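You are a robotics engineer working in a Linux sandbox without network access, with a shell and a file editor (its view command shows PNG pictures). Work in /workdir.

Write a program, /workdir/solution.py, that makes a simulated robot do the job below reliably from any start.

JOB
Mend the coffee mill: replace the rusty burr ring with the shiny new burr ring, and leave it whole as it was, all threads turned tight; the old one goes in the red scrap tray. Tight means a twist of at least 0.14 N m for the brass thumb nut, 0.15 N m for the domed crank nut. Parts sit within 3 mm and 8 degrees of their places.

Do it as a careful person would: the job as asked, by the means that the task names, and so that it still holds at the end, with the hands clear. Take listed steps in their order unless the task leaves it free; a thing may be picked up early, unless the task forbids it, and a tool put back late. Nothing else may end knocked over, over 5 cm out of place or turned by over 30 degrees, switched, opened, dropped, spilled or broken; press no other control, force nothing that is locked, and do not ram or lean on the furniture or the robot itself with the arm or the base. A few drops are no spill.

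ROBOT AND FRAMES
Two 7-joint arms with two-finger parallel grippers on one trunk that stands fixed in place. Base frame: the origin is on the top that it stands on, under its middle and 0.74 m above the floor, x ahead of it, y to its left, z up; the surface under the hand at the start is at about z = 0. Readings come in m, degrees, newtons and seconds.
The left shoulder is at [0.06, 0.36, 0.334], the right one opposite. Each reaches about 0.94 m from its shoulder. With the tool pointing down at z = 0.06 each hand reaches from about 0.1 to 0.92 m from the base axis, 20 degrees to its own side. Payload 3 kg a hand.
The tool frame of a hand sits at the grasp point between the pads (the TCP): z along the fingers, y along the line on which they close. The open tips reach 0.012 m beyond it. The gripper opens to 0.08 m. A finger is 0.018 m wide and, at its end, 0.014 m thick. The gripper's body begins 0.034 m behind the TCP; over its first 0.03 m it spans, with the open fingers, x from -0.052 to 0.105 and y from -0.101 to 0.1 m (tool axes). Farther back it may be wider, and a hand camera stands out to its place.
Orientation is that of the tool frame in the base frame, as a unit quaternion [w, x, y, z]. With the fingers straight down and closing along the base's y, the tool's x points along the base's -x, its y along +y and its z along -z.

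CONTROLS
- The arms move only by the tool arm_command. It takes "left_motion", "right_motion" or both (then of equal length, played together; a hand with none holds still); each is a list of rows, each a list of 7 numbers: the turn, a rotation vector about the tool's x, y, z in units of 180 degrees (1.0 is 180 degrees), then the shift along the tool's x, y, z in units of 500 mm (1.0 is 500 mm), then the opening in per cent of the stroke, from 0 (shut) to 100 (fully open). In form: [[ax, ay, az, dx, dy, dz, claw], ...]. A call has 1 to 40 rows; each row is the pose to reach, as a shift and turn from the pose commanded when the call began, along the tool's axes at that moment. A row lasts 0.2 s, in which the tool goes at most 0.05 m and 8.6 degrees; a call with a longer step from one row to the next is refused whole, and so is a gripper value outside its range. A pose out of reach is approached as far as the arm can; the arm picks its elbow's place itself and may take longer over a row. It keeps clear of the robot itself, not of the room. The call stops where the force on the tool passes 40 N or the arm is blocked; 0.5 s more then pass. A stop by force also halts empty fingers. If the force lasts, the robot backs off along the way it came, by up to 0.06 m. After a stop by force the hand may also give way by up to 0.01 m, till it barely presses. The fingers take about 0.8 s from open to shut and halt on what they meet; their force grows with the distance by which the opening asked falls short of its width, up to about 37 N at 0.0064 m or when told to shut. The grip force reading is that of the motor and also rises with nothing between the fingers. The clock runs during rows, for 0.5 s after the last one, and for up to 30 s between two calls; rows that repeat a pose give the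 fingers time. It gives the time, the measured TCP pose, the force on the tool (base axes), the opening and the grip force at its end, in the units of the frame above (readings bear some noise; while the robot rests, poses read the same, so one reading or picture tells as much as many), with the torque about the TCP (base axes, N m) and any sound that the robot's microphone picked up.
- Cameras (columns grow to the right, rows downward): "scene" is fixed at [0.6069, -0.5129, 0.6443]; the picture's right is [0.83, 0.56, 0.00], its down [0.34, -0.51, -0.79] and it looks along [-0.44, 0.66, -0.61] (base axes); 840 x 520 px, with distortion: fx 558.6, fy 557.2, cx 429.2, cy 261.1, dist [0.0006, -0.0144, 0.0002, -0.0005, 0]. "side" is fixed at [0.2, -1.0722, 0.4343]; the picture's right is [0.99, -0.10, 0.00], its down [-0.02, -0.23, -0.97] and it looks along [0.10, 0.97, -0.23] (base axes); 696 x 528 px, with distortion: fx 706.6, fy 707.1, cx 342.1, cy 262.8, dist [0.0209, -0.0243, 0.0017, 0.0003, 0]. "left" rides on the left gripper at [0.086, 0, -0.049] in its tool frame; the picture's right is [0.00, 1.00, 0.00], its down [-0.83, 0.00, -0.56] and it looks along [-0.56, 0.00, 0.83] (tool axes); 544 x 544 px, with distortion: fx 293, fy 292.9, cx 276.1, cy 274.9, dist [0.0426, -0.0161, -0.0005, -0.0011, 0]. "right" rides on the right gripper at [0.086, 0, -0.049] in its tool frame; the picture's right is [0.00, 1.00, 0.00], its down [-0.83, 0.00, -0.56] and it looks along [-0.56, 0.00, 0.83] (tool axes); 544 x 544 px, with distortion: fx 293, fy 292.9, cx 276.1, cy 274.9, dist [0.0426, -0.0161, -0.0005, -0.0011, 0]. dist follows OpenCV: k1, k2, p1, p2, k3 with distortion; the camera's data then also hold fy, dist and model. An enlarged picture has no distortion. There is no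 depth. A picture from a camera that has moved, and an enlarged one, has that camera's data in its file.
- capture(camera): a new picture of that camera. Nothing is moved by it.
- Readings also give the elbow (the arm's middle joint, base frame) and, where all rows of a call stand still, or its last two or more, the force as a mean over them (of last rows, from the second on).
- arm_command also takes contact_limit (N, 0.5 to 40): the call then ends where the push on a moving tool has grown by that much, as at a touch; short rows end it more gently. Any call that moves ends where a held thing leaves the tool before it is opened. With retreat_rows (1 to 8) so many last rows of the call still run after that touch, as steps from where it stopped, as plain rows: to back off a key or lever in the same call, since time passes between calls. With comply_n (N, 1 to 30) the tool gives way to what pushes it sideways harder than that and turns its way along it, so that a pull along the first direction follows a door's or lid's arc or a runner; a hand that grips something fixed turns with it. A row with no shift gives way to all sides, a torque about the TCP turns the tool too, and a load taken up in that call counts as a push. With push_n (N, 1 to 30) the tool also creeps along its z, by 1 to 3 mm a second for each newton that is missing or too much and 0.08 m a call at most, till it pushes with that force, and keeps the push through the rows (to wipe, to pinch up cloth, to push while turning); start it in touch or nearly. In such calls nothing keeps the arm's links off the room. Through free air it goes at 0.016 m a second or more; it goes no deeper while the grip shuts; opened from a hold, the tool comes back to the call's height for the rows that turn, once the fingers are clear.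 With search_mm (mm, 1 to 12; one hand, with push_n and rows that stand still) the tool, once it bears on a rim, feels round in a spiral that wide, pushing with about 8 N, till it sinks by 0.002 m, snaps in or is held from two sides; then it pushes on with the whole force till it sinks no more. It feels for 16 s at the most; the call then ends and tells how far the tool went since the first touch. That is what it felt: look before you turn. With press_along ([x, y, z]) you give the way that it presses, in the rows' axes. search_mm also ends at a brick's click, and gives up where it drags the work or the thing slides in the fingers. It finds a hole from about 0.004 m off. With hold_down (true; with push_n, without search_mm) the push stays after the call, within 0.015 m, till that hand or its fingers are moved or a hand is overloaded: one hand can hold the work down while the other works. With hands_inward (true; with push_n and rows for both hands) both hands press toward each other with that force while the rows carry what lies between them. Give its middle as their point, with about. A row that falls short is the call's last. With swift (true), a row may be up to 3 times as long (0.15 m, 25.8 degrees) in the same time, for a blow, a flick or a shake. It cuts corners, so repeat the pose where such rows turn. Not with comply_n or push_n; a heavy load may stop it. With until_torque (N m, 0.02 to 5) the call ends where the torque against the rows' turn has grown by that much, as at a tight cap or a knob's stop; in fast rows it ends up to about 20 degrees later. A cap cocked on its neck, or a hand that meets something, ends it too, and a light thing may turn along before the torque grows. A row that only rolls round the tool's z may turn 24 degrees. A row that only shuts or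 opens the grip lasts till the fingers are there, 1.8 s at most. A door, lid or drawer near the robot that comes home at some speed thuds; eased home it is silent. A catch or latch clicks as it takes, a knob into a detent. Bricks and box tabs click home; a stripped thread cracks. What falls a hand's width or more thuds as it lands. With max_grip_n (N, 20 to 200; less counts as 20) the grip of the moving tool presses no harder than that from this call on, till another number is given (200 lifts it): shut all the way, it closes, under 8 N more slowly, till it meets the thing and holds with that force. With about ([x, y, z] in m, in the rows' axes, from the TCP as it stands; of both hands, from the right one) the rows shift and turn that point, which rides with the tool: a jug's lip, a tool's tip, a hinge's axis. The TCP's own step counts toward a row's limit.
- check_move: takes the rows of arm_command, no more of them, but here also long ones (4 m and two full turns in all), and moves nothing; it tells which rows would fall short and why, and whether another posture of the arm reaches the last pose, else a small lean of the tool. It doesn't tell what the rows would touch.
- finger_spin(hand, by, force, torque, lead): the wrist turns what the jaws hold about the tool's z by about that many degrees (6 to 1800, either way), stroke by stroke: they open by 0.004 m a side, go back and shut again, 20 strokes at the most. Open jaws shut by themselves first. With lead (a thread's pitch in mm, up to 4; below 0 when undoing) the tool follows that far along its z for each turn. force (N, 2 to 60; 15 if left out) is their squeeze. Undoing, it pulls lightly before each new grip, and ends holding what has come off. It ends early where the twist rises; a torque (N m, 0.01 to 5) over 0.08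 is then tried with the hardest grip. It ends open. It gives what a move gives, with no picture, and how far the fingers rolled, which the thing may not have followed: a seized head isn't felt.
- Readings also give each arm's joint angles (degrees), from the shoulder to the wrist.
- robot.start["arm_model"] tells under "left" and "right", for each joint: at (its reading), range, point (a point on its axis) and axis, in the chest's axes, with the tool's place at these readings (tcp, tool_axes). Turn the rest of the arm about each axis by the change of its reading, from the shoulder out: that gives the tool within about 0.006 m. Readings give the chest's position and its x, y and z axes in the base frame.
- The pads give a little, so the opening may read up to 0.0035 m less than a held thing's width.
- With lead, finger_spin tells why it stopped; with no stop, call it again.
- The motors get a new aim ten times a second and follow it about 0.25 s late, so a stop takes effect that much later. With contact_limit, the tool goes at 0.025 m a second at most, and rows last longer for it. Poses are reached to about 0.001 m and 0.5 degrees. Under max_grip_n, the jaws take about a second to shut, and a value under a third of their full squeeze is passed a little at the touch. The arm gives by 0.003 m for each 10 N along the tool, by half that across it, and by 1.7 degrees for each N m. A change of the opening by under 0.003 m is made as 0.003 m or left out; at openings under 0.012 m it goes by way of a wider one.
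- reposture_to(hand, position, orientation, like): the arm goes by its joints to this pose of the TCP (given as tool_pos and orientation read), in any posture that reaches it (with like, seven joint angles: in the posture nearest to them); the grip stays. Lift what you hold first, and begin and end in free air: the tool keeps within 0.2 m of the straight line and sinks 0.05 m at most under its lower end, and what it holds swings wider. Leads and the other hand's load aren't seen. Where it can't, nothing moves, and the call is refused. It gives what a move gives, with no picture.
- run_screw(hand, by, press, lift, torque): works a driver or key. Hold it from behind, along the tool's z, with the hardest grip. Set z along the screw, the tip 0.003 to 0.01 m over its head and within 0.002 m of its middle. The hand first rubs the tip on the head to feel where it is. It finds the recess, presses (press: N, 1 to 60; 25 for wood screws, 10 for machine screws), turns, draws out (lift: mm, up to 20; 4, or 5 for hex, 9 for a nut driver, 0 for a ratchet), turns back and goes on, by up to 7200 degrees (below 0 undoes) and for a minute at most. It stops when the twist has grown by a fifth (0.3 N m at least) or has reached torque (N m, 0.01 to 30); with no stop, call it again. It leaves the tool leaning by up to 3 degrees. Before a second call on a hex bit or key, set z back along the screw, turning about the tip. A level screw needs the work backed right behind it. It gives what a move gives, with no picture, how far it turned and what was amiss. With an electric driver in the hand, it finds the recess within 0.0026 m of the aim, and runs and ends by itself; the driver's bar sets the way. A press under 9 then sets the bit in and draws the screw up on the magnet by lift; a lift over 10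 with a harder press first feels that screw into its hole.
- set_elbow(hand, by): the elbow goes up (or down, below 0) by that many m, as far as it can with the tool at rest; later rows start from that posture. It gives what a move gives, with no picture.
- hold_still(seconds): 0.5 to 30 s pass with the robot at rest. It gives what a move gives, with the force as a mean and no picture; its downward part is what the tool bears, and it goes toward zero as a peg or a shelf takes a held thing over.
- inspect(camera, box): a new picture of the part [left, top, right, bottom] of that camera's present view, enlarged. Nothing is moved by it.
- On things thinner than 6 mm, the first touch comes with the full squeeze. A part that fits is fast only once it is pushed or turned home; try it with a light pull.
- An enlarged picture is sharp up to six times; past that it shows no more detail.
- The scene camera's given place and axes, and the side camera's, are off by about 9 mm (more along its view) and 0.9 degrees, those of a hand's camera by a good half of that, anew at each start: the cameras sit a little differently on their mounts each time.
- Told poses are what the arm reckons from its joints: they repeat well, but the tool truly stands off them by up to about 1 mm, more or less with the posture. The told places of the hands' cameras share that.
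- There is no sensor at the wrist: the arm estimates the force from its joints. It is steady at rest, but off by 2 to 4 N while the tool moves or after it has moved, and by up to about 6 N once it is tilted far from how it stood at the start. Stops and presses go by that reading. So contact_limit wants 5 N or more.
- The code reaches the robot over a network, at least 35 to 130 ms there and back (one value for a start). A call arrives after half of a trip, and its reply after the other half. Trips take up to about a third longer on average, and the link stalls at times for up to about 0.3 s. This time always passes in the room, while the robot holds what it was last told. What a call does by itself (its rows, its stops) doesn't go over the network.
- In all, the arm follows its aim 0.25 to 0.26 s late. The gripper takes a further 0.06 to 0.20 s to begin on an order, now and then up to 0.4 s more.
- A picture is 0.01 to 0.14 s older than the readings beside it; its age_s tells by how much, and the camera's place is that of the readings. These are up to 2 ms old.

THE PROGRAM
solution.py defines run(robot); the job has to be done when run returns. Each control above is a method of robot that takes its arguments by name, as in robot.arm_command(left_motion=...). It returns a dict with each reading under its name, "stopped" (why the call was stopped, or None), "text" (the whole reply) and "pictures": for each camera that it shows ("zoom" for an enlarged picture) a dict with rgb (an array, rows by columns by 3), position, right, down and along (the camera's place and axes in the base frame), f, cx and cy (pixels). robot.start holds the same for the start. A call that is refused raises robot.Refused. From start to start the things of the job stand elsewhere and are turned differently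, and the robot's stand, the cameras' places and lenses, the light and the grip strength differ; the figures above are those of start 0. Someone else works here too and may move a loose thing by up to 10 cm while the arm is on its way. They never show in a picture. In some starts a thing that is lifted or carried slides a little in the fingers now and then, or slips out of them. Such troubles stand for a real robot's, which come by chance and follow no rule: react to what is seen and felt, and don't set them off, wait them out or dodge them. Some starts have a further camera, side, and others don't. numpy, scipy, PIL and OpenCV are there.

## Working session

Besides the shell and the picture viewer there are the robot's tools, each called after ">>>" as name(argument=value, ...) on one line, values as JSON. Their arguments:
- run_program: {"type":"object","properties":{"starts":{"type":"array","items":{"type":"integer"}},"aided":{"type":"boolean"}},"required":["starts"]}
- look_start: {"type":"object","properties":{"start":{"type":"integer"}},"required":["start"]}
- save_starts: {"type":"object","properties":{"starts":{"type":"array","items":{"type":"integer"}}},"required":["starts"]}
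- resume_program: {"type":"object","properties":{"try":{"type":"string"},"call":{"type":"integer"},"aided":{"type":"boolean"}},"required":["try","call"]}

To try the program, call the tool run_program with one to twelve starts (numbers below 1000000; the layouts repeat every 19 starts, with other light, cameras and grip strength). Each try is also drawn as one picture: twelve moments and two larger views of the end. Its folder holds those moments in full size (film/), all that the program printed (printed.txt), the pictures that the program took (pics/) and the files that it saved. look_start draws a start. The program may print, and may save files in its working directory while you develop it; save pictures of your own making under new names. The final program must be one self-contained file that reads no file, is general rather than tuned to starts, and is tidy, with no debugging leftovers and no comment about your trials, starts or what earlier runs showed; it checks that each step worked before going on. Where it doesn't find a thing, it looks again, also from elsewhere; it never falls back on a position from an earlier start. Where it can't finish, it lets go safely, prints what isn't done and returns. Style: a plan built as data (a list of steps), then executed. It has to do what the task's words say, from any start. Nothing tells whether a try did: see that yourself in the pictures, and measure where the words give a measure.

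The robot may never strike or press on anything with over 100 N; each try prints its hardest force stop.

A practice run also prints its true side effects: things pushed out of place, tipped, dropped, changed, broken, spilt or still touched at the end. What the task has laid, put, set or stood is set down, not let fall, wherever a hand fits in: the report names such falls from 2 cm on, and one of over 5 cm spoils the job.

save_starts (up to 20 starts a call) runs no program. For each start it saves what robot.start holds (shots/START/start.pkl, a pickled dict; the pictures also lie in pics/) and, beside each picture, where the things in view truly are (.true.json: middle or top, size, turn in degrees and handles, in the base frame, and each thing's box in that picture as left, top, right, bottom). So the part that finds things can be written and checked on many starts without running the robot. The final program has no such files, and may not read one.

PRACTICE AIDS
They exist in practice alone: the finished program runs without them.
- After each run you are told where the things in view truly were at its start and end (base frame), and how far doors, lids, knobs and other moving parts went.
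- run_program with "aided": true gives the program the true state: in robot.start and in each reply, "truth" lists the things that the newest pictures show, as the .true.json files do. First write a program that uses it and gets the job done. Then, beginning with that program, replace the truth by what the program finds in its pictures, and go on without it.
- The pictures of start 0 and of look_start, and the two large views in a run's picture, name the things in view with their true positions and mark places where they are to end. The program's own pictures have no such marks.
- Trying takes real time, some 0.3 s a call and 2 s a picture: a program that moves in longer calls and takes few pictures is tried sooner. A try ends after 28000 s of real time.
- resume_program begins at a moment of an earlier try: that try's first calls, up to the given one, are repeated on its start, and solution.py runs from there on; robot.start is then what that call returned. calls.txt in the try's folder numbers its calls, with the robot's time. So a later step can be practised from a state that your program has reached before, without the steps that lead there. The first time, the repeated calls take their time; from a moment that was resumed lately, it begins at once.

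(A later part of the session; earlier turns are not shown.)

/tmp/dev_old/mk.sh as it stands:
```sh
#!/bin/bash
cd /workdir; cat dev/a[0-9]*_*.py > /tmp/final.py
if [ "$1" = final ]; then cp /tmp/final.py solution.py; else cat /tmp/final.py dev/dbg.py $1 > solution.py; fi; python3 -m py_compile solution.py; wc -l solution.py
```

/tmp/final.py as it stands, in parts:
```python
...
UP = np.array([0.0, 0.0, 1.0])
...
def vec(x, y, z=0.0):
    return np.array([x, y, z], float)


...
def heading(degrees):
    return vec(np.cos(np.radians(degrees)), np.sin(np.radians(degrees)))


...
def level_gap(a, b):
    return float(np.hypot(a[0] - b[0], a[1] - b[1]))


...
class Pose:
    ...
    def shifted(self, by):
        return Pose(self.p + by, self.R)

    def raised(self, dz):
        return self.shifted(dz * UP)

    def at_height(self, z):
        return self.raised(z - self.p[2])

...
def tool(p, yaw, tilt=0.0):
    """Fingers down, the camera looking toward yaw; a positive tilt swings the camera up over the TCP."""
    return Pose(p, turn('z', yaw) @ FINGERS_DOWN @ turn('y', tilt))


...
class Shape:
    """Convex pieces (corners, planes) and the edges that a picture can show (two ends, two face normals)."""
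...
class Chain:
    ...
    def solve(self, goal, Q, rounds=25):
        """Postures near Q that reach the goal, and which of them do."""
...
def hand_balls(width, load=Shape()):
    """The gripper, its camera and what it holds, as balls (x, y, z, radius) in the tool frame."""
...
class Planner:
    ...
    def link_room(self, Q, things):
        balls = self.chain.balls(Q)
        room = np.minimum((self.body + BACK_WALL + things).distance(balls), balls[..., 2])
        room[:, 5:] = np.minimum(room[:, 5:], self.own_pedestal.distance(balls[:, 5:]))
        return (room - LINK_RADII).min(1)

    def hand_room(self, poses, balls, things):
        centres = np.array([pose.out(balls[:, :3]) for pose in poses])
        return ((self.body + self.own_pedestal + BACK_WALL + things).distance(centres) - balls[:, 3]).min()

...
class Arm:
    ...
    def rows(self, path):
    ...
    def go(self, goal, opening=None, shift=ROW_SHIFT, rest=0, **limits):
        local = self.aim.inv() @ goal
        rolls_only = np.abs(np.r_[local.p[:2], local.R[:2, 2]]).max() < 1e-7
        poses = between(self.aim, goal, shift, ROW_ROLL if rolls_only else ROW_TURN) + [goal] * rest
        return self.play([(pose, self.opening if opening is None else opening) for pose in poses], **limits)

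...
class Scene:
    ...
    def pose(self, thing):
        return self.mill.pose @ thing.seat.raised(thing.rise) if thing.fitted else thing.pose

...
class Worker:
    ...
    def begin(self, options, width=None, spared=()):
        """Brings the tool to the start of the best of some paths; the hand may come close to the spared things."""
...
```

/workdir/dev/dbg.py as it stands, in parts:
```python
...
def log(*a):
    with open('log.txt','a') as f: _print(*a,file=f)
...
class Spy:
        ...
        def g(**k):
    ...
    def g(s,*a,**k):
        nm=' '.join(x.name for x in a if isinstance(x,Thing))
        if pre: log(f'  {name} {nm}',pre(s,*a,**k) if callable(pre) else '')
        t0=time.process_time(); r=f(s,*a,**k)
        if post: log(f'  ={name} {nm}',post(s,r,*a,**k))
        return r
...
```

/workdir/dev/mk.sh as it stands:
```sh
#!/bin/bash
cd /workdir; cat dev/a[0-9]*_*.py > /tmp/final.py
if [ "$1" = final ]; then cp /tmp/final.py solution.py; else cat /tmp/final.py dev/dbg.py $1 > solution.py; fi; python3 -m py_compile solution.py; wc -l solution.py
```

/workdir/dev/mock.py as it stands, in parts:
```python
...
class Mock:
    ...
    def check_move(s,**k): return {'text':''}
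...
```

```bash
cd /workdir; cat > dev/brief.sh <<'E'
grep -v "^ *#.* [RL]\(arm\|rep\)[0-9]* p.*g[0-9.]* J[^a-z]*$" | sed -E 's/ J\[[^]]*\]//; s/; the commanded pose.*//; s/ (tray|leaf)\[\(\[[^]]*\][^]]*\]//g' | grep -v "^ *T$" | cut -c1-${1:-200}
E
echo == 67; n=$(grep -n "PRINT" runs/043_start67/log.txt | head -1 | cut -d: -f1); tail -n +$((n+42)) runs/043_start67/log.txt | bash dev/brief.sh | grep -v "^ *T" | uniq -c | head -50; echo == 49;  n=$(grep -n "PRINT" runs/043_start49/log.txt | head -1 | cut -d: -f1); tail -n +$((n+42)) runs/043_start49/log.txt | bash dev/brief.sh | grep -v "travel\|guesses" | head -40
```

```text
== 67
      4   REFUSED reposture_to it found no way there; nothing moved
      1 PRINT fit the new burr ring: the hand finds no way there
      1   recover  
      1 STEP refit new burr ring call 281 t605.5
      1   insert new burr ring 
      1   travel  merit 0.67 to (0.1354,0.1506,0.2600|75.2,135.0) end (0.1338,0.1448,0.1060|75.2,135.0) q[   7.   -3.   68.  133. -141.   -4.  -37.]
      7   REFUSED reposture_to it found no way there; nothing moved
      1 PRINT fit the new burr ring: the hand finds no way there
      1   recover  
      1 STEP refit new burr ring call 284 t610.3
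      1   insert new burr ring 
      1   travel  merit 0.67 to (0.1354,0.1506,0.2600|75.2,135.0) end (0.1338,0.1448,0.1060|75.2,135.0) q[   7.   -3.   68.  133. -141.   -4.  -37.]
      7   REFUSED reposture_to it found no way there; nothing moved
      1 PRINT fit the new burr ring: the hand finds no way there
      1   recover  
      1 STEP refit new burr ring call 287 t615.6
      1   insert new burr ring 
      1   travel  merit 0.67 to (0.1354,0.1506,0.2600|75.2,135.0) end (0.1338,0.1448,0.1060|75.2,135.0) q[   7.   -3.   68.  133. -141.   -4.  -37.]
      7   REFUSED reposture_to it found no way there; nothing moved
      1 PRINT fit the new burr ring: the hand finds no way there
      1   recover  
      1   park  
      1   travel  merit 1.84 to (0.2920,-0.0744,0.2600|-90.0,134.6) end (0.2920,-0.0744,0.0274|-90.0,134.6) q[ 62.  -0.  -1. 131. -20.  91. -21.]
      1   =check_load  new burr ring  inside [-3.4  0.   2.8][ 0.  6. -0.] seen [-5.6  0.2  3.7][-0.7  6.9  0.7] ([294], 0.55)
      1   =lower  err [-0.   0.   0.4] F[-1.   0.   3.7] new burr ring
      1   =best_match new burr ring (0.2910,-0.0816,0.0000|90.5,0.0) ([300], 0.61) was (0.2920,-0.0800,0.0000|89.8,0.0)
      1 PRINT Not done: fit the new burr ring; fit the hopper; screw on the first thumb nut; screw on the second thumb nut; fit the crank; screw on the domed nut; turn back the crank; tighten the domed nut; s
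      1 END 637.8 302
== 49
  =best_match first thumb nut (0.2778,0.0299,0.0000|0.0,0.0) ([386], 0.33) was (0.2913,0.0401,0.0000|135.3,0.0)
  find second thumb nut 
  =best_match second thumb nut (0.2549,0.1250,0.0000|90.1,0.0) ([391], 0.96) was (0.2557,0.1249,0.0000|90.1,0.0)
  find rusty burr ring 
  =best_match rusty burr ring (0.1659,0.0244,0.0040|60.2,0.0) ([396], 0.68) was (0.1670,0.0244,0.0040|-120.1,0.0)
STEP refit first thumb nut call 396 t731.0
  find first thumb nut 
  =best_match first thumb nut (0.2921,0.0394,0.0000|135.3,0.0) ([401], 0.12) was (0.2913,0.0401,0.0000|135.3,0.0)
  =best_match first thumb nut (0.2762,0.0293,0.0000|0.0,0.0) ([411], 0.28) was (0.2913,0.0401,0.0000|135.3,0.0)
PRINT screw on the first thumb nut: the hand finds no way there
  recover  
STEP refit first thumb nut call 413 t743.3
  find first thumb nut 
  =best_match first thumb nut (0.2923,0.0388,0.0000|135.3,0.0) ([418], 0.12) was (0.2913,0.0401,0.0000|135.3,0.0)
  =best_match first thumb nut (0.2774,0.0296,0.0000|0.0,0.0) ([428], 0.3) was (0.2913,0.0401,0.0000|135.3,0.0)
PRINT screw on the first thumb nut: the hand finds no way there
  recover  
STEP refit first thumb nut call 430 t754.7
  find first thumb nut 
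  =best_match first thumb nut (0.2921,0.0401,0.0000|135.3,0.0) ([435], 0.09) was (0.2913,0.0401,0.0000|135.3,0.0)
  =best_match first thumb nut (0.2777,0.0295,0.0000|0.0,0.0) ([445], 0.37) was (0.2913,0.0401,0.0000|135.3,0.0)
  pick_up first thumb nut 
  =best_match first thumb nut (0.2762,0.0314,0.0000|0.0,0.0) ([451, 453], 0.34) was (0.2777,0.0295,0.0000|0.0,0.0)
  =best_match first thumb nut (0.2762,0.0314,0.0000|-6.0,0.0) ([451, 453], 0.34) was (0.2777,0.0295,0.0000|0.0,0.0)
        T thumb[([0.277, 0.032, 0.011], 114.0, 90), ([0.256, 0.124, 0.008], 143.0, 0)]
  =check_load  first thumb nut fresh inside [ 0.  0. -0.][0.  3.1 0. ] seen [ 0.5 -0.8 -0.9][-0.1  4.6  0. ] ([458], 0.4)
        T thumb[([0.277, 0.032, 0.041], 114.0, 90), ([0.256, 0.124, 0.008], 143.0, 0)]
  insert first thumb nut 
        T thumb[([0.276, 0.032, 0.07], 115.0, 90), ([0.256, 0.124, 0.008], 143.0, 0)]
        T thumb[([0.276, 0.032, 0.258], 114.0, 90), ([0.256, 0.124, 0.008], 143.0, 0)]
        T thumb[([0.271, 0.345, 0.257], -40.0, 91), ([0.256, 0.124, 0.008], 143.0, 0)]
        T thumb[([0.271, 0.344, 0.257], -40.0, 91), ([0.256, 0.124, 0.008], 143.0, 0)]
        T thumb[([0.269, 0.345, 0.257], -100.0, 91), ([0.256, 0.124, 0.008], 143.0, 0)]
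        T thumb[([0.269, 0.344, 0.257], -99.0, 91), ([0.256, 0.124, 0.008], 143.0, 0)]
  =best_match coffee mill (0.2705,0.3454,0.0000|-132.5,0.0) ([466, 468], 0.71) was (0.2703,0.3453,0.0000|-132.5,0.0)
        T thumb[([0.269, 0.344, 0.257], -100.0, 91), ([0.256, 0.124, 0.008], 143.0, 0)]
  =check_load  first thumb nut  inside [ 0.  0. -0.][0.  3.1 0. ] seen [ 0.5 -0.8 -0.9][-0.1  4.6  0. ] ([469], 0.31)
        T thumb[([0.272, 0.277, 0.198], -105.0, 94), ([0.256, 0.124, 0.008], 143.0, 0)]
        T thumb[([0.272, 0.277, 0.124], -104.0, 94), ([0.256, 0.124, 0.008], 143.0, 0)]
    #472 t798.6 Rarm9 p[0.2735, 0.2779, 0.1212] F[0.1, -0.6, 0.6] Tz0.15 w0.0234 g43.5 stopped in row 8 (right hand): the force on the tool changed by as much as was asked
```

```bash
cd /workdir; for s in 53 50; do echo == $s; awk '/STEP lay_aside second thumb/{f=1} f' runs/043_start$s/log.txt | head -48 | sed -E 's/ (new|hopper|rusty|tray|leaf|crank|dome)\[\(\[[^]]*\][^]]*\]//g' | grep -v "^ *T$" | cut -c1-180; done
```

```text
== 53
STEP lay_aside second thumb nut call 140 t322.0
  take_off second thumb nut 
  travel  merit 1.27 to (0.1646,0.1836,0.2600|-26.4,180.0) end (0.1646,0.1836,0.2600|-38.9,180.0) q[ 78.   6.   2. 123.  -0.  52. -74.]
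    #141 t324.1 Rarm5 p[0.3038, 0.052, 0.2598] F[0.8, 0.3, -1.5] Tz-0.09 w0.0352 g0.1 J[58, -6, 1, 138, 0, 49, -31]  
    #142 t326.0 Rrep0 p[0.1641, 0.1837, 0.2598] F[0.2, -0.4, 0.9] Tz-0.07 w0.0352 g0.1 J[78, 6, 1, 123, 0, 52, -75]  
    #143 t326.8 Rarm1 p[0.1645, 0.1834, 0.26] F[0.3, -0.3, 0.9] Tz-0.09 w0.0352 g0.0 J[78, 6, 1, 123, 0, 52, -75]  
  CHECK right hand would fall short: row 4 (row 4: the arm would meet the robot's body; short by 0.004 m and 0.0 degrees; another posture of the arm reaches the last pose)
  travel  merit 1.25 to (0.1646,0.1836,0.2600|-146.4,180.0) end (0.1646,0.1836,0.2600|-38.9,180.0) q[ 78.   6.   2. 123.  -0.  52.  46.]
    #145 t330.8 Rrep0 p[0.1646, 0.1838, 0.26] F[0.4, 0.1, -0.1] Tz-0.16 w0.0352 g0.1 J[79, 6, 0, 123, 0, 52, 46]  
    #146 t331.7 Rarm1 p[0.1645, 0.1838, 0.2599] F[0.4, 0.1, -0.2] Tz-0.15 w0.0352 g0.1 J[79, 6, 0, 123, 0, 52, 46]  
  CHECK right hand would fall short: row 4 (row 4: the arm would meet the robot's body; short by 0.004 m and 0.0 degrees; another posture of the arm reaches the last pose)
  travel  merit 1.05 to (0.1646,0.1836,0.2600|-26.4,180.0) end (0.1646,0.1836,0.2600|-62.7,180.0) q[ 78.   6.   2. 123.  -0.  52. -74.]
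    #148 t335.9 Rrep0 p[0.1645, 0.1834, 0.2605] F[-0.5, -1.1, -0.5] Tz-0.09 w0.0352 g0.0 J[71, 6, 8, 123, -1, 52, -74]  
    #149 t336.8 Rarm1 p[0.1644, 0.1834, 0.2605] F[-0.5, -1.0, -0.5] Tz-0.09 w0.0352 g0.1 J[71, 6, 8, 123, -1, 52, -74]  
  CHECK right hand would fall short: row 4 (row 4: the arm would meet the robot's body; short by 0.004 m and 0.0 degrees; another posture of the arm reaches the last pose)
  travel  merit 1.04 to (0.1646,0.1836,0.2600|-2.7,180.0) end (0.1646,0.1836,0.2600|-38.9,180.0) q[ 76.   6.   3. 123.  -0.  52. -98.]
    #151 t338.7 Rrep0 p[0.1646, 0.1834, 0.2605] F[-0.8, -0.4, -1.9] Tz-0.02 w0.0352 g0.0 J[69, 6, 10, 123, -1, 52, -98]  
    #152 t339.6 Rarm1 p[0.1646, 0.1834, 0.2605] F[-0.8, -0.4, -1.9] Tz-0.01 w0.0352 g0.2 J[69, 6, 10, 123, -1, 52, -97]  
    #154 t340.7 Rarm2 p[0.1646, 0.1834, 0.2605] F[-0.9, -0.4, -1.9] Tz-0.01 w0.0352 g0.0 J[69, 6, 10, 123, -1, 52, -97]  
    #156 t342.3 Rarm4 p[0.1646, 0.1836, 0.2605] F[0.2, -0.2, -0.1] Tz-0.08 w0.0352 g0.0 J[70, 6, 9, 123, -1, 52, -37]  
  =best_match coffee mill (0.1644,0.1820,0.0000|-130.7,0.0) ([155, 157], 0.72) was (0.1646,0.1836,0.0000|-131.4,0.0)
    #158 t344.7 Rarm3 p[0.1598, 0.2498, 0.1995] F[-0.2, -0.1, -1.2] Tz-0.08 w0.0352 g0.0 J[77, 21, 4, 111, -2, 48, -36]  
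    #159 t345.7 Rarm1 p[0.1598, 0.2497, 0.1996] F[-0.1, -0.1, -1.1] Tz-0.09 w0.0302 g0.1 J[77, 21, 4, 111, -2, 48, -36]  
    #160 t346.6 Rarm1 p[0.1589, 0.2498, 0.1742] F[-0.2, -1.0, 0.4] Tz-0.1 w0.0302 g0.0 J[76, 23, 4, 112, -2, 45, -36]  
    #161 t350.0 Rarm14 p[0.1596, 0.2497, 0.1137] F[-0.2, -0.1, 0.1] Tz0.05 w0.0302 g0.0 J[76, 29, 5, 112, -4, 38, -35]  
    #162 t351.0 Rarm1 p[0.1597, 0.2498, 0.1138] F[-0.4, 0.2, 0.1] Tz0.04 w0.0207 g36.0 J[76, 29, 5, 112, -4, 38, -35]  
  unscrew second thumb nut 
    #163 t366.6 Rarm40 p[0.1594, 0.2499, 0.114] F[-0.4, -0.8, 0.7] Tz-0.1 w0.0206 g36.3 J[73, 30, 8, 112, -6, 39, -57]  
        T box[([0.163, 0.183, 0.087], -131.0, 0)] thumb[([0.304, 0.051, 0.008], 148.0, 0), ([0.159, 0.251, 0.104], 61.0, 0)]
    #164 t378.7 Rarm40 p[0.1605, 0.2493, 0.114] F[1.6, -3.6, 1.2] Tz-0.03 w0.021 g36.5 J[73, 29, 8, 112, -6, 39, -57]  
        T thumb[([0.304, 0.051, 0.008], 148.0, 0), ([0.158, 0.251, 0.104], 175.0, 0)]
    #165 t394.7 Rarm40 p[0.1601, 0.2504, 0.1144] F[2.5, 1.6, -0.2] Tz-0.06 w0.0207 g36.3 J[73, 30, 8, 112, -6, 39, -57]  
        T box[([0.163, 0.184, 0.087], -131.0, 0)] thumb[([0.304, 0.051, 0.008], 148.0, 0), ([0.158, 0.252, 0.104], 5.0, 0)]
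    #166 t408.6 Rarm40 p[0.1604, 0.2501, 0.1137] F[1.2, 3.0, -0.8] Tz0.02 w0.0207 g36.3 J[73, 30, 8, 112, -6, 39, -57]  
        T box[([0.162, 0.185, 0.087], -131.0, 0)] thumb[([0.304, 0.051, 0.008], 148.0, 0), ([0.157, 0.252, 0.105], 159.0, 0)]
    #167 t424.4 Rarm40 p[0.1605, 0.2504, 0.1137] F[0.1, 3.1, -1.5] Tz-0.11 w0.0211 g36.0 J[73, 30, 8, 112, -6, 39, -57]  
        T box[([0.161, 0.185, 0.087], -131.0, 0)] thumb[([0.304, 0.051, 0.008], 148.0, 0), ([0.157, 0.253, 0.105], -7.0, 0)]
    #168 t440.3 Rarm40 p[0.1608, 0.2506, 0.1135] F[1.0, 4.1, -1.7] Tz-0.02 w0.0208 g35.9 J[73, 30, 8, 112, -6, 39, -57]  
        T box[([0.161, 0.186, 0.087], -131.0, 0)] thumb[([0.304, 0.051, 0.008], 148.0, 0), ([0.156, 0.254, 0.106], -176.0, 0)]
    #169 t456.3 Rarm40 p[0.1585, 0.2488, 0.1143] F[-2.4, -3.6, 1.9] Tz-0.42 w0.0 g28.0 J[74, 29, 7, 112, -7, 39, -55]  
        T box[([0.157, 0.193, 0.087], -122.0, 0)] thumb[([0.304, 0.051, 0.008], 148.0, 0), ([0.142, 0.26, 0.106], 38.0, 0)]
PRINT take off the second thumb nut: the fingers lost the second thumb nut
  recover  
    #170 t457.8 Rarm1 p[0.157, 0.2513, 0.1147] F[-2.2, 7.9, -1.9] Tz-0.2 w0.0093 g0.0 J[74, 30, 7, 112, -7, 40, -55]  
        T box[([0.154, 0.192, 0.087], -119.0, 0)] thumb[([0.304, 0.051, 0.008], 148.0, 0), ([0.135, 0.257, 0.107], 40.0, 0)]
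    #171 t459.6 Rarm6 p[0.159, 0.2488, 0.1337] F[-1.1, 0.1, -1.8] Tz-0.12 w0.01 g0.1 J[73, 27, 8, 113, -6, 40, -57]  
        T thumb[([0.304, 0.051, 0.008], 148.0, 0), ([0.135, 0.257, 0.106], 40.0, 0)]
    #172 t460.7 Rarm2 p[0.16, 0.2495, 0.2001] F[0.1, -0.6, -1.0] Tz-0.04 w0.01 g0.0 J[71, 21, 10, 111, -5, 48, -58]  
== 50
STEP lay_aside second thumb nut call 140 t305.1
  take_off second thumb nut 
  travel  merit 1.38 to (0.1774,0.1806,0.2600|-30.7,180.0) end (0.1774,0.1806,0.2600|-43.2,180.0) q[ 76.   6.   1. 123.  -0.  52. -71.]
    #141 t307.2 Rarm5 p[0.1949, -0.0071, 0.2601] F[2.2, 0.3, 1.0] Tz-0.03 w0.0352 g0.1 J[67, -24, 2, 155, 1, 49, -52]  
    #142 t309.0 Rrep0 p[0.177, 0.1814, 0.2601] F[1.7, 0.4, 1.4] Tz0.01 w0.0352 g0.0 J[72, 6, 6, 123, -1, 52, -71]  
    #143 t309.7 Rarm1 p[0.1772, 0.1809, 0.2602] F[1.9, 0.5, 1.6] Tz0.02 w0.0352 g0.1 J[72, 6, 6, 123, -1, 52, -71]  
  CHECK right hand would fall short: row 4 (row 4: the arm would meet the robot's body; short by 0.004 m and 0.0 degrees; another posture of the arm reaches the last pose)
  travel  merit 1.36 to (0.1774,0.1806,0.2600|-150.7,180.0) end (0.1774,0.1806,0.2600|-43.2,180.0) q[ 76.   6.   1. 123.  -0.  52.  49.]
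    #145 t313.7 Rrep0 p[0.1774, 0.1809, 0.2599] F[0.9, 0.2, -0.4] Tz-0.01 w0.0352 g0.0 J[74, 6, 4, 123, 0, 52, 49]  
    #146 t314.5 Rarm1 p[0.1773, 0.1809, 0.26] F[0.7, 0.3, -0.1] Tz-0.01 w0.0352 g0.1 J[74, 6, 4, 123, 0, 52, 49]  
  CHECK right hand would fall short: row 4 (row 4: the arm would meet the robot's body; short by 0.004 m and 0.0 degrees; another posture of the arm reaches the last pose)
  travel  merit 1.22 to (0.1774,0.1806,0.2600|-30.7,180.0) end (0.1774,0.1806,0.2600|-19.4,180.0) q[ 76.   6.   1. 123.  -0.  52. -71.]
    #148 t318.5 Rrep0 p[0.1771, 0.1809, 0.2597] F[1.1, 1.1, -1.0] Tz0.0 w0.0352 g0.0 J[73, 6, 5, 123, -1, 52, -71]  
    #149 t319.3 Rarm1 p[0.1771, 0.1809, 0.2597] F[1.1, 1.0, -0.8] Tz0.0 w0.0352 g0.0 J[73, 6, 5, 123, -1, 52, -71]  
  CHECK right hand would fall short: row 4 (row 4: the arm would meet the robot's body; short by 0.004 m and 0.0 degrees; another posture of the arm reaches the last pose)
  travel  merit 1.20 to (0.1774,0.1806,0.2600|-150.7,180.0) end (0.1774,0.1806,0.2600|-19.4,180.0) q[ 76.   6.   1. 123.  -0.  52.  49.]
    #151 t323.2 Rrep0 p[0.1776, 0.1807, 0.2596] F[1.2, 0.0, 0.0] Tz-0.05 w0.0352 g0.1 J[75, 6, 3, 123, 0, 52, 49]  
    #152 t324.0 Rarm1 p[0.1776, 0.1808, 0.2596] F[1.2, 0.1, 0.0] Tz-0.06 w0.0352 g0.0 J[75, 6, 3, 123, 0, 52, 49]  
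  CHECK right hand would fall short: row 4 (row 4: the arm would meet the robot's body; short by 0.004 m and 0.0 degrees; another posture of the arm reaches the last pose)
  travel  merit 1.15 to (0.1774,0.1806,0.2600|-6.9,180.0) end (0.1774,0.1806,0.2600|-43.2,180.0) q[ 75.   6.   3. 123.  -0.  52. -95.]
    #154 t328.8 Rrep0 p[0.1771, 0.181, 0.2599] F[1.2, 2.2, -0.1] Tz-0.1 w0.0352 g0.1 J[65, 6, 13, 123, -2, 52, -94]  
    #155 t329.6 Rarm1 p[0.177, 0.181, 0.2599] F[1.3, 2.2, -0.2] Tz-0.09 w0.0352 g0.1 J[65, 6, 13, 123, -2, 52, -94]  
    #157 t330.6 Rarm2 p[0.177, 0.181, 0.2599] F[1.5, 2.4, 0.0] Tz-0.09 w0.0352 g0.0 J[65, 6, 13, 123, -2, 52, -94]  
    #159 t332.0 Rarm4 p[0.1773, 0.1809, 0.2598] F[-0.5, 0.1, 0.3] Tz0.01 w0.0352 g0.1 J[66, 6, 12, 123, -1, 52, -34]  
  =best_match coffee mill (0.1777,0.1791,0.0000|-111.8,0.0) ([158, 160], 0.74) was (0.1774,0.1806,0.0000|-111.9,0.0)
    #161 t334.0 Rarm3 p[0.1507, 0.2418, 0.1993] F[-0.5, -0.3, 0.5] Tz0.14 w0.0352 g0.1 J[70, 20, 13, 113, -6, 48, -28]  
    #162 t335.0 Rarm1 p[0.151, 0.2415, 0.2] F[-0.2, -0.8, -0.4] Tz0.11 w0.0302 g0.2 J[70, 20, 13, 113, -6, 48, -28]  
    #163 t335.9 Rarm1 p[0.1509, 0.2412, 0.1743] F[0.0, 1.2, -0.2] Tz-0.06 w0.0302 g0.0 J[70, 22, 12, 114, -6, 45, -28]  
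    #164 t339.3 Rarm14 p[0.1512, 0.2416, 0.1138] F[-0.2, -0.2, 1.4] Tz0.11 w0.0302 g0.1 J[72, 28, 10, 114, -8, 38, -27]  
    #165 t340.3 Rarm1 p[0.1509, 0.2416, 0.1139] F[-1.8, -0.4, 1.1] Tz0.1 w0.0206 g33.9 J[72, 28, 10, 114, -7, 38, -27]  
  unscrew second thumb nut 
    #166 t356.0 Rarm40 p[0.1515, 0.2416, 0.1146] F[2.1, 4.0, 0.4] Tz0.06 w0.021 g34.2 J[68, 29, 14, 114, -11, 38, -48]  
        T box[([0.177, 0.18, 0.087], -112.0, 0)] thumb[([0.197, -0.008, 0.008], 179.0, 0), ([0.151, 0.242, 0.104], 80.0, 0)]
    #167 t367.4 Rarm40 p[0.151, 0.2416, 0.1146] F[2.4, 0.7, 1.0] Tz-0.06 w0.021 g34.3 J[68, 29, 14, 114, -10, 38, -49]  
        T thumb[([0.197, -0.008, 0.008], 179.0, 0), ([0.15, 0.243, 0.104], 168.0, 0)]
    #168 t383.0 Rarm40 p[0.151, 0.2421, 0.1146] F[-0.1, 3.1, 1.2] Tz-0.02 w0.0206 g34.2 J[68, 29, 14, 114, -10, 38, -49]  
        T box[([0.177, 0.181, 0.087], -112.0, 0)] thumb[([0.197, -0.008, 0.008], 179.0, 0), ([0.15, 0.243, 0.104], 1.0, 0)]
    #169 t399.3 Rarm40 p[0.1518, 0.2422, 0.1141] F[2.7, 3.5, -0.1] Tz0.04 w0.0212 g34.0 J[68, 29, 14, 114, -10, 38, -49]  
        T box[([0.176, 0.181, 0.087], -112.0, 0)] thumb[([0.197, -0.008, 0.008], 179.0, 0), ([0.15, 0.244, 0.105], -167.0, 0)]
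    #170 t413.3 Rarm40 p[0.1518, 0.2422, 0.114] F[0.9, 5.1, -0.2] Tz-0.02 w0.0212 g33.4 J[68, 29, 14, 114, -11, 38, -49]  
        T box[([0.176, 0.182, 0.087], -112.0, 0)] thumb[([0.197, -0.008, 0.008], 179.0, 0), ([0.149, 0.244, 0.105], -13.0, 0)]
    #171 t428.5 Rarm40 p[0.1521, 0.2424, 0.1146] F[3.2, 4.0, 2.0] Tz0.07 w0.0206 g34.0 J[68, 29, 14, 114, -11, 38, -49]  
        T box[([0.175, 0.182, 0.087], -112.0, 0)] thumb[([0.197, -0.008, 0.008], 179.0, 0), ([0.149, 0.245, 0.106], 179.0, 0)]
    #172 t444.4 Rarm40 p[0.1521, 0.2424, 0.1141] F[1.8, 5.5, -1.6] Tz0.07 w0.0212 g34.3 J[66, 29, 15, 114, -12, 38, -48]  
        T box[([0.175, 0.183, 0.087], -112.0, 0)] thumb[([0.197, -0.008, 0.008], 179.0, 0), ([0.148, 0.246, 0.106], 10.0, 0)]
    #173 t461.2 Rarm40 p[0.1517, 0.243, 0.1135] F[-0.6, 6.0, -1.0] Tz-0.01 w0.0212 g33.6 J[65, 29, 17, 114, -13, 38, -47]  
        T box[([0.173, 0.185, 0.087], -112.0, 0)] thumb[([0.197, -0.008, 0.008], 179.0, 0), ([0.147, 0.247, 0.107], -158.0, 0)]
    #174 t478.0 Rarm40 p[0.1507, 0.2431, 0.114] F[0.8, 6.0, -0.1] Tz0.05 w0.0206 g33.9 J[64, 29, 18, 114, -13, 39, -47]  
```

```bash
cd /workdir; for s in 60 50; do echo == $s; for n in $(grep -n "PRINT.*left the tool" runs/043_start$s/log.txt | cut -d: -f1); do sed -n $((n-7)),$((n+3))p runs/043_start$s/log.txt | sed -E 's/ J\[[^]]*\]//; s/ (rusty|tray|leaf|crank|dome)\[\(\[[^]]*\][^]]*\]//g; s/; the commanded pose.*//' | grep -v "^ *T$" | cut -c1-175; echo; done; done; grep -n "PRINT\|STEP" runs/043_start60/log.txt | cut -c1-100 | head -30
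```

```text
== 60
    #166 t418.6 Rarm2 p[0.2109, 0.191, 0.1148] F[-1.8, 2.1, 0.7] Tz0.06 w0.0208 g37.6  
        T box[([0.274, 0.17, 0.087], -61.0, 0)] thumb[([0.16, 0.052, 0.008], 108.0, 0), ([0.209, 0.189, 0.109], -79.0, 0)]
  =check_load  second thumb nut fresh inside [-1.  -0.   0.3][0. 0. 0.] seen [-2.5 -0.1 -0.9][-0.1  0.7  0.2] ([167], 0.87)
    #168 t421.3 Rarm8 p[0.2117, 0.1893, 0.1303] F[-0.1, 0.0, -2.3] Tz0.02 w0.0208 g38.1  
        T thumb[([0.16, 0.052, 0.008], 108.0, 0), ([0.21, 0.188, 0.125], -79.0, 0)]
    #169 t422.8 Rarm9 p[0.2113, 0.1893, 0.168] F[-0.1, 0.4, -0.8] Tz-0.1 w0.0 g28.5 stopped in row 5 (right hand): the held thing left the tool
        T thumb[([0.16, 0.052, 0.008], 108.0, 0), ([0.188, 0.12, 0.012], 105.0, 63)]
PRINT take off the second thumb nut: the right arm was stopped: stopped in row 5 (right hand): the held thing left the tool
  recover  
    #170 t423.5 Rarm1 p[0.2114, 0.1894, 0.168] F[-0.6, 0.2, -0.9] Tz-0.11 w0.0 g28.3  
        T thumb[([0.16, 0.052, 0.008], 108.0, 0), ([0.203, 0.103, 0.011], 40.0, 90)]

  =check_load  new burr ring fresh inside [-0.1 -0.  -0.2][ 0.  -0.3 -0. ] seen [-1.1 -0.4  1.7][-1.4 -1.7  1.6] ([259], 0.63)
    #260 t536.3 Rarm3 p[0.2675, -0.005, 0.0539] F[-0.8, 0.8, -3.2] Tz0.04 w0.0435 g38.4  
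        T new[([0.261, -0.001, 0.041], 11.0, 0)]
  insert new burr ring 
  travel  merit 1.52 to (0.2760,0.1714,0.2600|-105.9,135.0) end (0.2776,0.1771,0.1060|-105.9,135.0) q[ 68.  40.   1.  70.  -4. 115.  -4.]
    #261 t537.2 Rarm1 p[0.2676, -0.0053, 0.084] F[-0.4, 0.7, -2.1] Tz-0.03 w0.0211 g0.0 stopped in row 1 (right hand): the held thing left the tool
        T new[([0.264, -0.002, 0.011], 7.0, 0)]
PRINT fit the new burr ring: the right arm was stopped: stopped in row 1 (right hand): the held thing left the tool
  recover  
    #262 t538.0 Rarm1 p[0.2677, -0.0052, 0.0838] F[-0.6, 0.6, -2.1] Tz-0.05 w0.0 g29.4  
    #263 t539.4 Rarm1 p[0.2677, -0.0052, 0.0837] F[-0.5, 0.6, -2.1] Tz-0.05 w0.0578 g0.1  

  =check_load  hopper fresh inside [-0.2 -0.  -0.2][ 0.  0. -0.] seen [-0.2 -0.1  0.2][-0.1 -0.1  1.2] ([334], 0.55)
    #335 t625.0 Rarm3 p[0.4851, -0.3324, 0.0854] F[-0.1, -0.4, -4.0] Tz0.0 w0.0618 g37.6  
        T hopper[([0.485, -0.332, 0.059], 29.0, 0)]
  insert hopper 
  travel  merit 1.99 to (0.2730,0.1704,0.2600|-60.8,180.0) end (0.2730,0.1704,0.1450|-120.8,180.0) q[ 67.   8.   1. 119.  -0.  53. -51.]
    #336 t626.1 Rarm1 p[0.4852, -0.3325, 0.115] F[-1.5, 0.4, 0.0] Tz0.1 w0.0405 g0.2 stopped in row 1 (right hand): the held thing left the tool
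        T hopper[([0.487, -0.331, 0.028], 30.0, 0)]
PRINT fit the hopper: the right arm was stopped: stopped in row 1 (right hand): the held thing left the tool
  recover  
    #337 t626.9 Rarm1 p[0.4852, -0.3324, 0.1151] F[-1.3, 0.4, -0.7] Tz0.11 w0.0 g27.5  
    #338 t628.5 Rarm1 p[0.4852, -0.3325, 0.1151] F[-1.4, 0.4, -0.7] Tz0.11 w0.0775 g0.0  

== 50
    #534 t1358.1 Rarm1 p[0.146, 0.259, 0.1146] F[0.1, 1.7, 0.3] Tz-0.02 w0.0296 g0.1  
    #535 t1360.5 Rfin0 p[0.1458, 0.2589, 0.1147] F[-0.9, 1.4, 1.0] Tz0.04 w0.0204 g34.4 the wrist has no room to roll fingers rolled: 0.0 | strokes: 0 | stopped: the wrist has
  =resists  0.182 False
    #536 t1361.9 Rarm1 p[0.146, 0.2589, 0.1135] F[-0.5, 1.2, 1.1] Tz0.04 w0.0208 g16.4  
        T box[([0.163, 0.202, 0.087], -117.0, 0)]
    #537 t1366.2 Rarm8 p[0.1491, 0.2531, 0.1126] F[0.3, -1.7, 0.9] Tz-0.11 w0.0 g26.3 stopped in row 8 (right hand): the held thing left the tool
        T box[([0.161, 0.206, 0.087], -118.0, 0)] new[([0.161, 0.206, 0.093], 63.0, 0)] hopper[([0.161, 0.206, 0.118], -73.0, 0)] thumb[([0.181, 0.141, 0.103], 96.0, 0), ([0.1
PRINT screw on the second thumb nut: the right arm was stopped: stopped in row 8 (right hand): the held thing left the tool
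  recover  
    #538 t1367.2 Rarm1 p[0.1491, 0.2531, 0.1125] F[-0.1, -0.1, 0.2] Tz-0.11 w0.01 g0.1  
    #539 t1368.7 Rarm5 p[0.149, 0.2529, 0.1327] F[0.5, 0.5, -0.4] Tz-0.1 w0.01 g0.1  

1:STEP survey  call 0 t0
51:STEP lay_aside domed nut call 39 t47.0
111:STEP lay_aside crank call 75 t150.1
153:STEP lay_aside first thumb nut call 103 t187.4
217:STEP lay_aside second thumb nut call 142 t314.5
259:PRINT take off the second thumb nut: the right arm was stopped: stopped in row 5 (right hand): t
267:STEP lay_aside second thumb nut call 174 t428.2
284:STEP lay_aside hopper call 189 t441.6
326:STEP scrap rusty burr ring call 216 t479.7
372:STEP refit new burr ring call 247 t519.5
394:PRINT fit the new burr ring: the right arm was stopped: stopped in row 1 (right hand): the held 
428:STEP refit new burr ring call 290 t557.7
472:STEP refit hopper call 320 t599.6
495:PRINT fit the hopper: the right arm was stopped: stopped in row 1 (right hand): the held thing l
507:STEP refit hopper call 345 t636.4
520:PRINT fit the hopper: the hopper is not where it was
541:STEP refit hopper call 371 t663.3
592:STEP refit first thumb nut call 408 t723.5
670:STEP refit second thumb nut call 460 t871.7
700:PRINT screw on the second thumb nut: the hand finds no way there
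709:STEP refit second thumb nut call 493 t925.8
715:PRINT screw on the second thumb nut: the hand finds no way there
723:STEP refit second thumb nut call 501 t950.5
725:PRINT screw on the second thumb nut: the hand finds no way there
729:STEP refit second thumb nut call 503 t955.4
731:PRINT screw on the second thumb nut: the hand finds no way there
735:STEP refit second thumb nut call 505 t960.4
737:PRINT screw on the second thumb nut: the hand finds no way there
741:PRINT Not done: screw on the second thumb nut; fit the crank; screw on the domed nut; turn back 
```

```bash
cd /workdir; for f in runs/043_start{62,55,47,50}/log.txt; do echo $f; grep "^ *#" $f | grep -B5 -A4 "Rfin" | awk '/^--/{print ""; next} {match($0,/Tz[-0-9.]*/); t=substr($0,RSTART+2,RLENGTH-2); match($0,/ w[0-9.]*/); w=substr($0,RSTART+2,RLENGTH-2); printf "%s:%s(%d) ", $3,t,w*1000; if ($3 ~ /fin/) {match($0,/rolled: [-0-9.]*/); printf "[%s] ", substr($0,RSTART+8,RLENGTH-8)}} END{print ""}' | cut -c1-420; done; grep -n "Rfin" runs/043_start50/log.txt | cut -c1-260 | head -3
```

```text
runs/043_start62/log.txt
Rarm22:0.17(20) Rarm17:0.3(20) Rarm15:0.22(20) Rarm1:0.05(30) Rarm1:0.08(30) Rfin0:-0.02(33) [1.0] Rarm2:0.03(33) Rarm14:0.33(20) Rarm15:0.24(20) Rarm1:-0.05(30) 
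Rarm35:-0.04(20) Rarm15:0.21(20) Rarm15:0.07(20) Rarm1:-0.05(30) Rarm1:0.1(30) Rfin0:0.07(32) [1.0] Rarm1:-0.14(32) Rarm14:0.17(20) Rarm15:-0.04(20) Rarm1:-0.01(30) 
Rarm17:0.04(22) Rarm20:-0.01(22) Rarm15:0.18(22) Rarm1:-0.03(32) Rarm1:-0.05(32) Rfin0:0.03(35) [1.0] Rarm1:-0.03(35) Rarm14:0.18(22) Rarm15:0.16(22) Rarm1:0.09(32) 
Rarm1:0.0(22) Rarm14:0.31(22) Rarm15:0.19(22) Rarm1:-0.09(31) Rarm1:-0.01(31) Rfin0:-0.06(36) [12.0] Rarm2:-0.05(36) Rarm14:0.26(22) Rarm15:0.23(22) Rarm1:-0.08(32) Rarm1:-0.01(32) Rfin0:-0.04(35) [0.0] Rarm1:-0.07(35) Rarm14:0.09(22) Rarm15:0.0(22) Rarm1:-0.07(32) 
runs/043_start55/log.txt
Rarm22:0.0(20) Rarm17:0.2(20) Rarm15:0.06(20) Rarm1:-0.08(29) Rarm1:0.02(29) Rfin0:-0.17(33) [1.0] Rarm1:-0.14(33) Rarm14:0.2(20) Rarm15:0.14(20) Rarm1:-0.24(29) 
Rarm22:0.13(21) Rarm17:-0.05(21) Rarm15:-0.1(21) Rarm1:-0.12(30) Rarm1:-0.09(30) Rfin0:-0.11(32) [1.0] Rarm1:-0.15(32) Rarm14:0.03(21) Rarm15:0.06(21) Rarm1:-0.13(30) 
Rarm17:-0.08(22) Rarm20:-0.04(22) Rarm15:0.13(22) Rarm1:-0.14(31) Rarm1:-0.11(31) Rfin0:-0.19(36) [1.0] Rarm1:-0.15(36) Rarm14:-0.24(22) Rarm15:0.06(22) Rarm1:0.03(31) 
Rarm1:-0.01(22) Rarm14:0.32(22) Rarm15:0.15(22) Rarm1:-0.08(31) Rarm1:-0.2(31) Rfin0:-0.04(36) [0.0] Rarm1:-0.01(36) Rarm14:0.05(22) Rarm15:-0.07(22) Rarm1:-0.12(31) 
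runs/043_start47/log.txt
Rarm22:0.1(20) Rarm17:0.3(20) Rarm15:0.2(20) Rarm1:-0.03(29) Rarm1:0.08(29) Rfin0:0.13(33) [1.0] Rarm1:0.18(33) Rarm14:0.48(20) Rarm15:0.27(20) Rarm1:-0.09(29) 
Rarm22:0.23(20) Rarm17:0.12(21) Rarm15:0.09(21) Rarm1:-0.05(30) Rarm1:-0.09(30) Rfin0:-0.01(32) [1.0] Rarm1:-0.04(32) Rarm14:0.22(21) Rarm15:0.3(21) Rarm1:0.13(30) 
Rarm17:0.15(22) Rarm20:-0.05(23) Rarm15:-0.06(23) Rarm1:-0.08(31) Rarm1:-0.05(31) Rfin0:0.08(35) [0.0] Rarm1:0.11(35) Rarm14:0.17(23) Rarm15:0.0(23) Rarm1:-0.05(32) 
Rarm1:0.2(23) Rarm14:0.21(22) Rarm15:0.11(22) Rarm1:0.06(31) Rarm1:-0.03(31) Rfin0:-0.02(36) [0.0] Rarm1:0.0(36) Rarm14:0.12(22) Rarm15:0.07(23) Rarm1:-0.07(31) 
runs/043_start50/log.txt
Rarm22:0.4(20) Rarm17:0.33(21) Rarm15:0.25(21) Rarm1:0.06(30) Rarm1:-0.01(30) Rfin0:-0.09(33) [1.0] Rarm2:-0.07(33) Rarm14:0.13(21) Rarm15:0.18(20) Rarm1:-0.03(29) 
Rarm11:0.11(21) Rarm17:0.09(20) Rarm15:0.18(20) Rarm1:0.05(29) Rarm1:0.03(29) Rfin0:-0.07(32) [0.0] Rarm1:-0.08(32) Rarm14:0.0(20) Rarm15:0.1(20) Rarm1:0.03(29) 
Rarm10:-0.04(21) Rarm8:0.01(20) Rarm8:0.02(20) Rarm1:-0.02(29) Rarm1:-0.03(29) Rfin0:-0.04(20) [0.0] Rarm1:-0.11(21) Rarm8:0.02(21) Rarm8:-0.03(20) Rarm1:-0.07(29) Rarm1:-0.02(29) Rfin0:0.01(21) [0.0] Rarm1:0.05(21) Rarm8:-0.11(21) Rarm8:0.06(20) Rarm1:0.02(29) Rarm1:-0.04(29) Rfin0:-0.04(21) [0.0] Rarm1:-0.08(21) Rarm8:0.03(21) Rarm8:0.14(20) Rarm1:0.03(29) Rarm1:0.02(29) Rfin0:0.1(21) [0.0] Rarm1:0.04(21) Rarm8:0.1
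580:    #398 t909.4 Rfin0 p[0.1881, 0.1332, 0.1139] F[0.7, -0.9, 0.4] Tz-0.09 w0.0336 g0.0 J[80, 15, -4, 136, 2, 29, -53] the twist at the wrist rose to the torque asked for fingers rolled: 1.0 | strokes: 2 | stopped: the twist at the wrist rose to the torque 
638:    #440 t1052.0 Rfin0 p[0.1889, 0.1327, 0.1143] F[-0.3, 0.8, 0.5] Tz-0.07 w0.0328 g0.0 J[70, 15, 5, 136, -3, 29, -61] the twist at the wrist rose to the torque asked for fingers rolled: 0.0 | strokes: 2 | stopped: the twist at the wrist rose to the torque
738:    #505 t1300.6 Rfin0 p[0.1446, 0.2594, 0.1137] F[0.4, 0.0, 1.6] Tz-0.04 w0.0206 g34.2 J[81, 30, 1, 111, -1, 39, -39] the wrist has no room to roll fingers rolled: 0.0 | strokes: 0 | stopped: the wrist has no room to roll
```

```bash
cd /workdir; cat > /tmp/x.py <<'E'
import re
def main(m,R):
    arm=m.arm; out=[]
    def probe(tag,c,way,z,yaw,tilt=0):
        a=tool(c+0.25*heading(way)+z*UP,yaw,tilt)
        try: m.begin([(0,[a.at_height(0.3)],None)],0.03)
        except Trouble: log('no',tag,way,z,yaw); return
        arm.go(arm.aim,0.03)
        for zz in (z,0.03):
            a=a.at_height(zz); b=a.shifted(-0.2*heading(way))
            t=R._r.check_move(**arm.rows([(a,0.03),(b,0.03)]))['text']
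            g=re.search(r'\(row (\d): (.*?); short by ([0-9.]+) m',t)
            if not g: log('P',tag,way,zz,yaw,t[:100]); continue
            s=float(g[3]); stop=b.shifted(s*heading(way)) if g[1]=='2' else a.raised(s)
            q,_=arm.chain.solve(stop,arm.joints[None],60)
            log('P',tag,way,zz,yaw,tilt,g[1],g[2][:28],'r',round(level_gap(stop.p,c),3),'hand',round(m.planner.hand_room([stop],hand_balls(0.03),Shape()),3),'link',m.planner.link_room(q,Shape()).round(3))
    for way in (-50,-20):
        for yaw in (90,60,30,0): probe('ped',vec(0.06,0.36),way,0.114,way+180-yaw)
    probe('ped',vec(0.06,0.36),-30,0.114,130,45)
    for way in (0,40):
        for yaw in (90,45,0): probe('mast',vec(0,0),way,0.114,way+180-yaw)
    for yaw in (90,45): probe('own',vec(0.06,-0.36),40,0.114,40-yaw)
E
python3 dev/res.py 043_start53 140 /tmp/x.py
```

```text
1642 solution.py
```

>>> resume_program(try="043_start53", call=140, aided=true)

```text
start 53: the program ran to its end; ended at 402 s after 108 calls; force stops 0; side effects: none; picture: runs/044_start53/film.png
truly, at the start (base frame, m): coffee mill box middle [0.164, 0.184, 0.087], turned -132.0 degrees; shiny new burr ring middle [0.434, 0.063, 0.011], turned 36.0 degrees; copper hopper middle [0.164, 0.184, 0.118], turned -87.0 degrees; mill crank middle [0.137, 0.154, 0.166], turned -132.0 degrees; brass thumb nut middle [0.168, 0.116, 0.103], turned -132.0 degrees; brass thumb nut middle [0.16, 0.252, 0.103], turned -132.0 degrees; domed crank nut middle [0.164, 0.184, 0.171], turned -132.0 degrees; rusty burr ring middle [0.164, 0.184, 0.093], turned -132.0 degrees; scrap top [0.208, -0.179, 0.004], turned 84.0 degrees; leaflet middle [0.601, -0.009, 0.133], turned -86.0 degrees
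truly, at the end (base frame, m): coffee mill box middle [0.164, 0.182, 0.087], turned -131.0 degrees; shiny new burr ring middle [0.434, 0.063, 0.011], turned 36.0 degrees; copper hopper middle [0.164, 0.182, 0.118], turned -86.0 degrees; mill crank middle [0.364, -0.128, 0.019], turned 120.0 degrees; brass thumb nut middle [0.304, 0.051, 0.008], turned 148.0 degrees; brass thumb nut middle [0.159, 0.25, 0.103], turned -131.0 degrees; domed crank nut middle [0.327, -0.02, 0.01], turned 159.0 degrees; rusty burr ring middle [0.164, 0.182, 0.093], turned -131.0 degrees; scrap top [0.208, -0.179, 0.004], turned 84.0 degrees; red scrap tray middle [0.208, -0.179, 0.011], turned 84.0 degrees; leaflet middle [0.601, -0.009, 0.133], turned -86.0 degrees
```

```bash
cd /workdir; grep "^P \|^no \|EXC\|Error" runs/044_start53/log.txt | cut -c1-140
```

```text
P ped -50 0.114 40 0 2 the arm would meet the robot r 0.2 hand 0.029 link [0.06]
P ped -50 0.03 40 0 2 the arm would meet the robot r 0.209 hand 0.023 link [0.061]
P ped -50 0.114 70 0 2 the arm would meet the robot r 0.188 hand 0.034 link [0.048]
P ped -50 0.03 70 0 2 the arm would meet the robot r 0.192 hand 0.022 link [0.057]
P ped -50 0.114 100 0 2 the arm would meet the robot r 0.139 hand 0.02 link [0.012]
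P ped -50 0.03 100 0 2 the arm would meet the robot r 0.158 hand 0.023 link [0.035]
P ped -50 0.114 130 0 2 the arm would meet the other r 0.123 hand -0.003 link [-0.002]
P ped -50 0.03 130 0 2 the arm would meet the robot r 0.158 hand 0.018 link [0.035]
P ped -20 0.114 70 0 2 the arm would meet the robot r 0.199 hand 0.028 link [0.025]
P ped -20 0.03 70 0 2 the arm would meet the robot r 0.209 hand 0.023 link [0.044]
P ped -20 0.114 100 0 2 the arm would meet the robot r 0.187 hand 0.033 link [0.017]
P ped -20 0.03 100 0 2 the arm would meet the robot r 0.194 hand 0.024 link [0.038]
P ped -20 0.114 130 0 2 the arm would meet the other r 0.142 hand 0.023 link [-0.013]
P ped -20 0.03 130 0 2 the arm would meet the robot r 0.156 hand 0.023 link [0.013]
P ped -20 0.114 160 0 2 the arm would meet the other r 0.141 hand 0.015 link [-0.014]
P ped -20 0.03 160 0 2 the arm would meet the robot r 0.156 hand 0.016 link [0.013]
P ped -30 0.114 130 45 1 the arm would meet the other r 0.25 hand 0.048 link [0.002]
P ped -30 0.03 130 45 1 the arm would meet the other r 0.25 hand 0.048 link [0.001]
P mast 0 0.114 90 0 2 the arm would meet the robot r 0.108 hand -0.006 link [0.046]
P mast 0 0.03 90 0 2 the arm would meet the robot r 0.135 hand -0.026 link [0.034]
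P mast 0 0.114 135 every row is in reach
P mast 0 0.03 135 0 2 the arm would meet the robot r 0.084 hand -0.025 link [0.005]
P mast 0 0.114 180 0 2 the arm would meet the robot r 0.059 hand -0.013 link [0.012]
P mast 0 0.03 180 0 2 the arm would meet the robot r 0.086 hand -0.032 link [0.006]
P mast 40 0.114 130 0 2 the arm would meet the robot r 0.118 hand 0.002 link [0.017]
P mast 40 0.03 130 0 2 the arm would meet the robot r 0.139 hand -0.01 link [0.019]
P mast 40 0.114 175 every row is in reach
P mast 40 0.03 175 0 2 the arm would meet the robot r 0.084 hand -0.026 link [-0.001]
P mast 40 0.114 220 0 2 the arm would meet the robot r 0.07 hand -0.007 link [-0.002]
P mast 40 0.03 220 0 2 the arm would meet the robot r 0.086 hand -0.018 link [0.]
P own 40 0.114 -50 0 1 joint 2, 4 at its end (1 is  r 0.25 hand 0.079 link [0.035]
P own 40 0.03 -50 0 1 joint 2, 4 at its end (1 is  r 0.25 hand 0.079 link [0.034]
P own 40 0.114 -5 0 1 joint 2, 4 at its end (1 is  r 0.25 hand 0.102 link [0.035]
P own 40 0.03 -5 0 1 joint 2, 4 at its end (1 is  r 0.25 hand 0.102 link [0.034]
```

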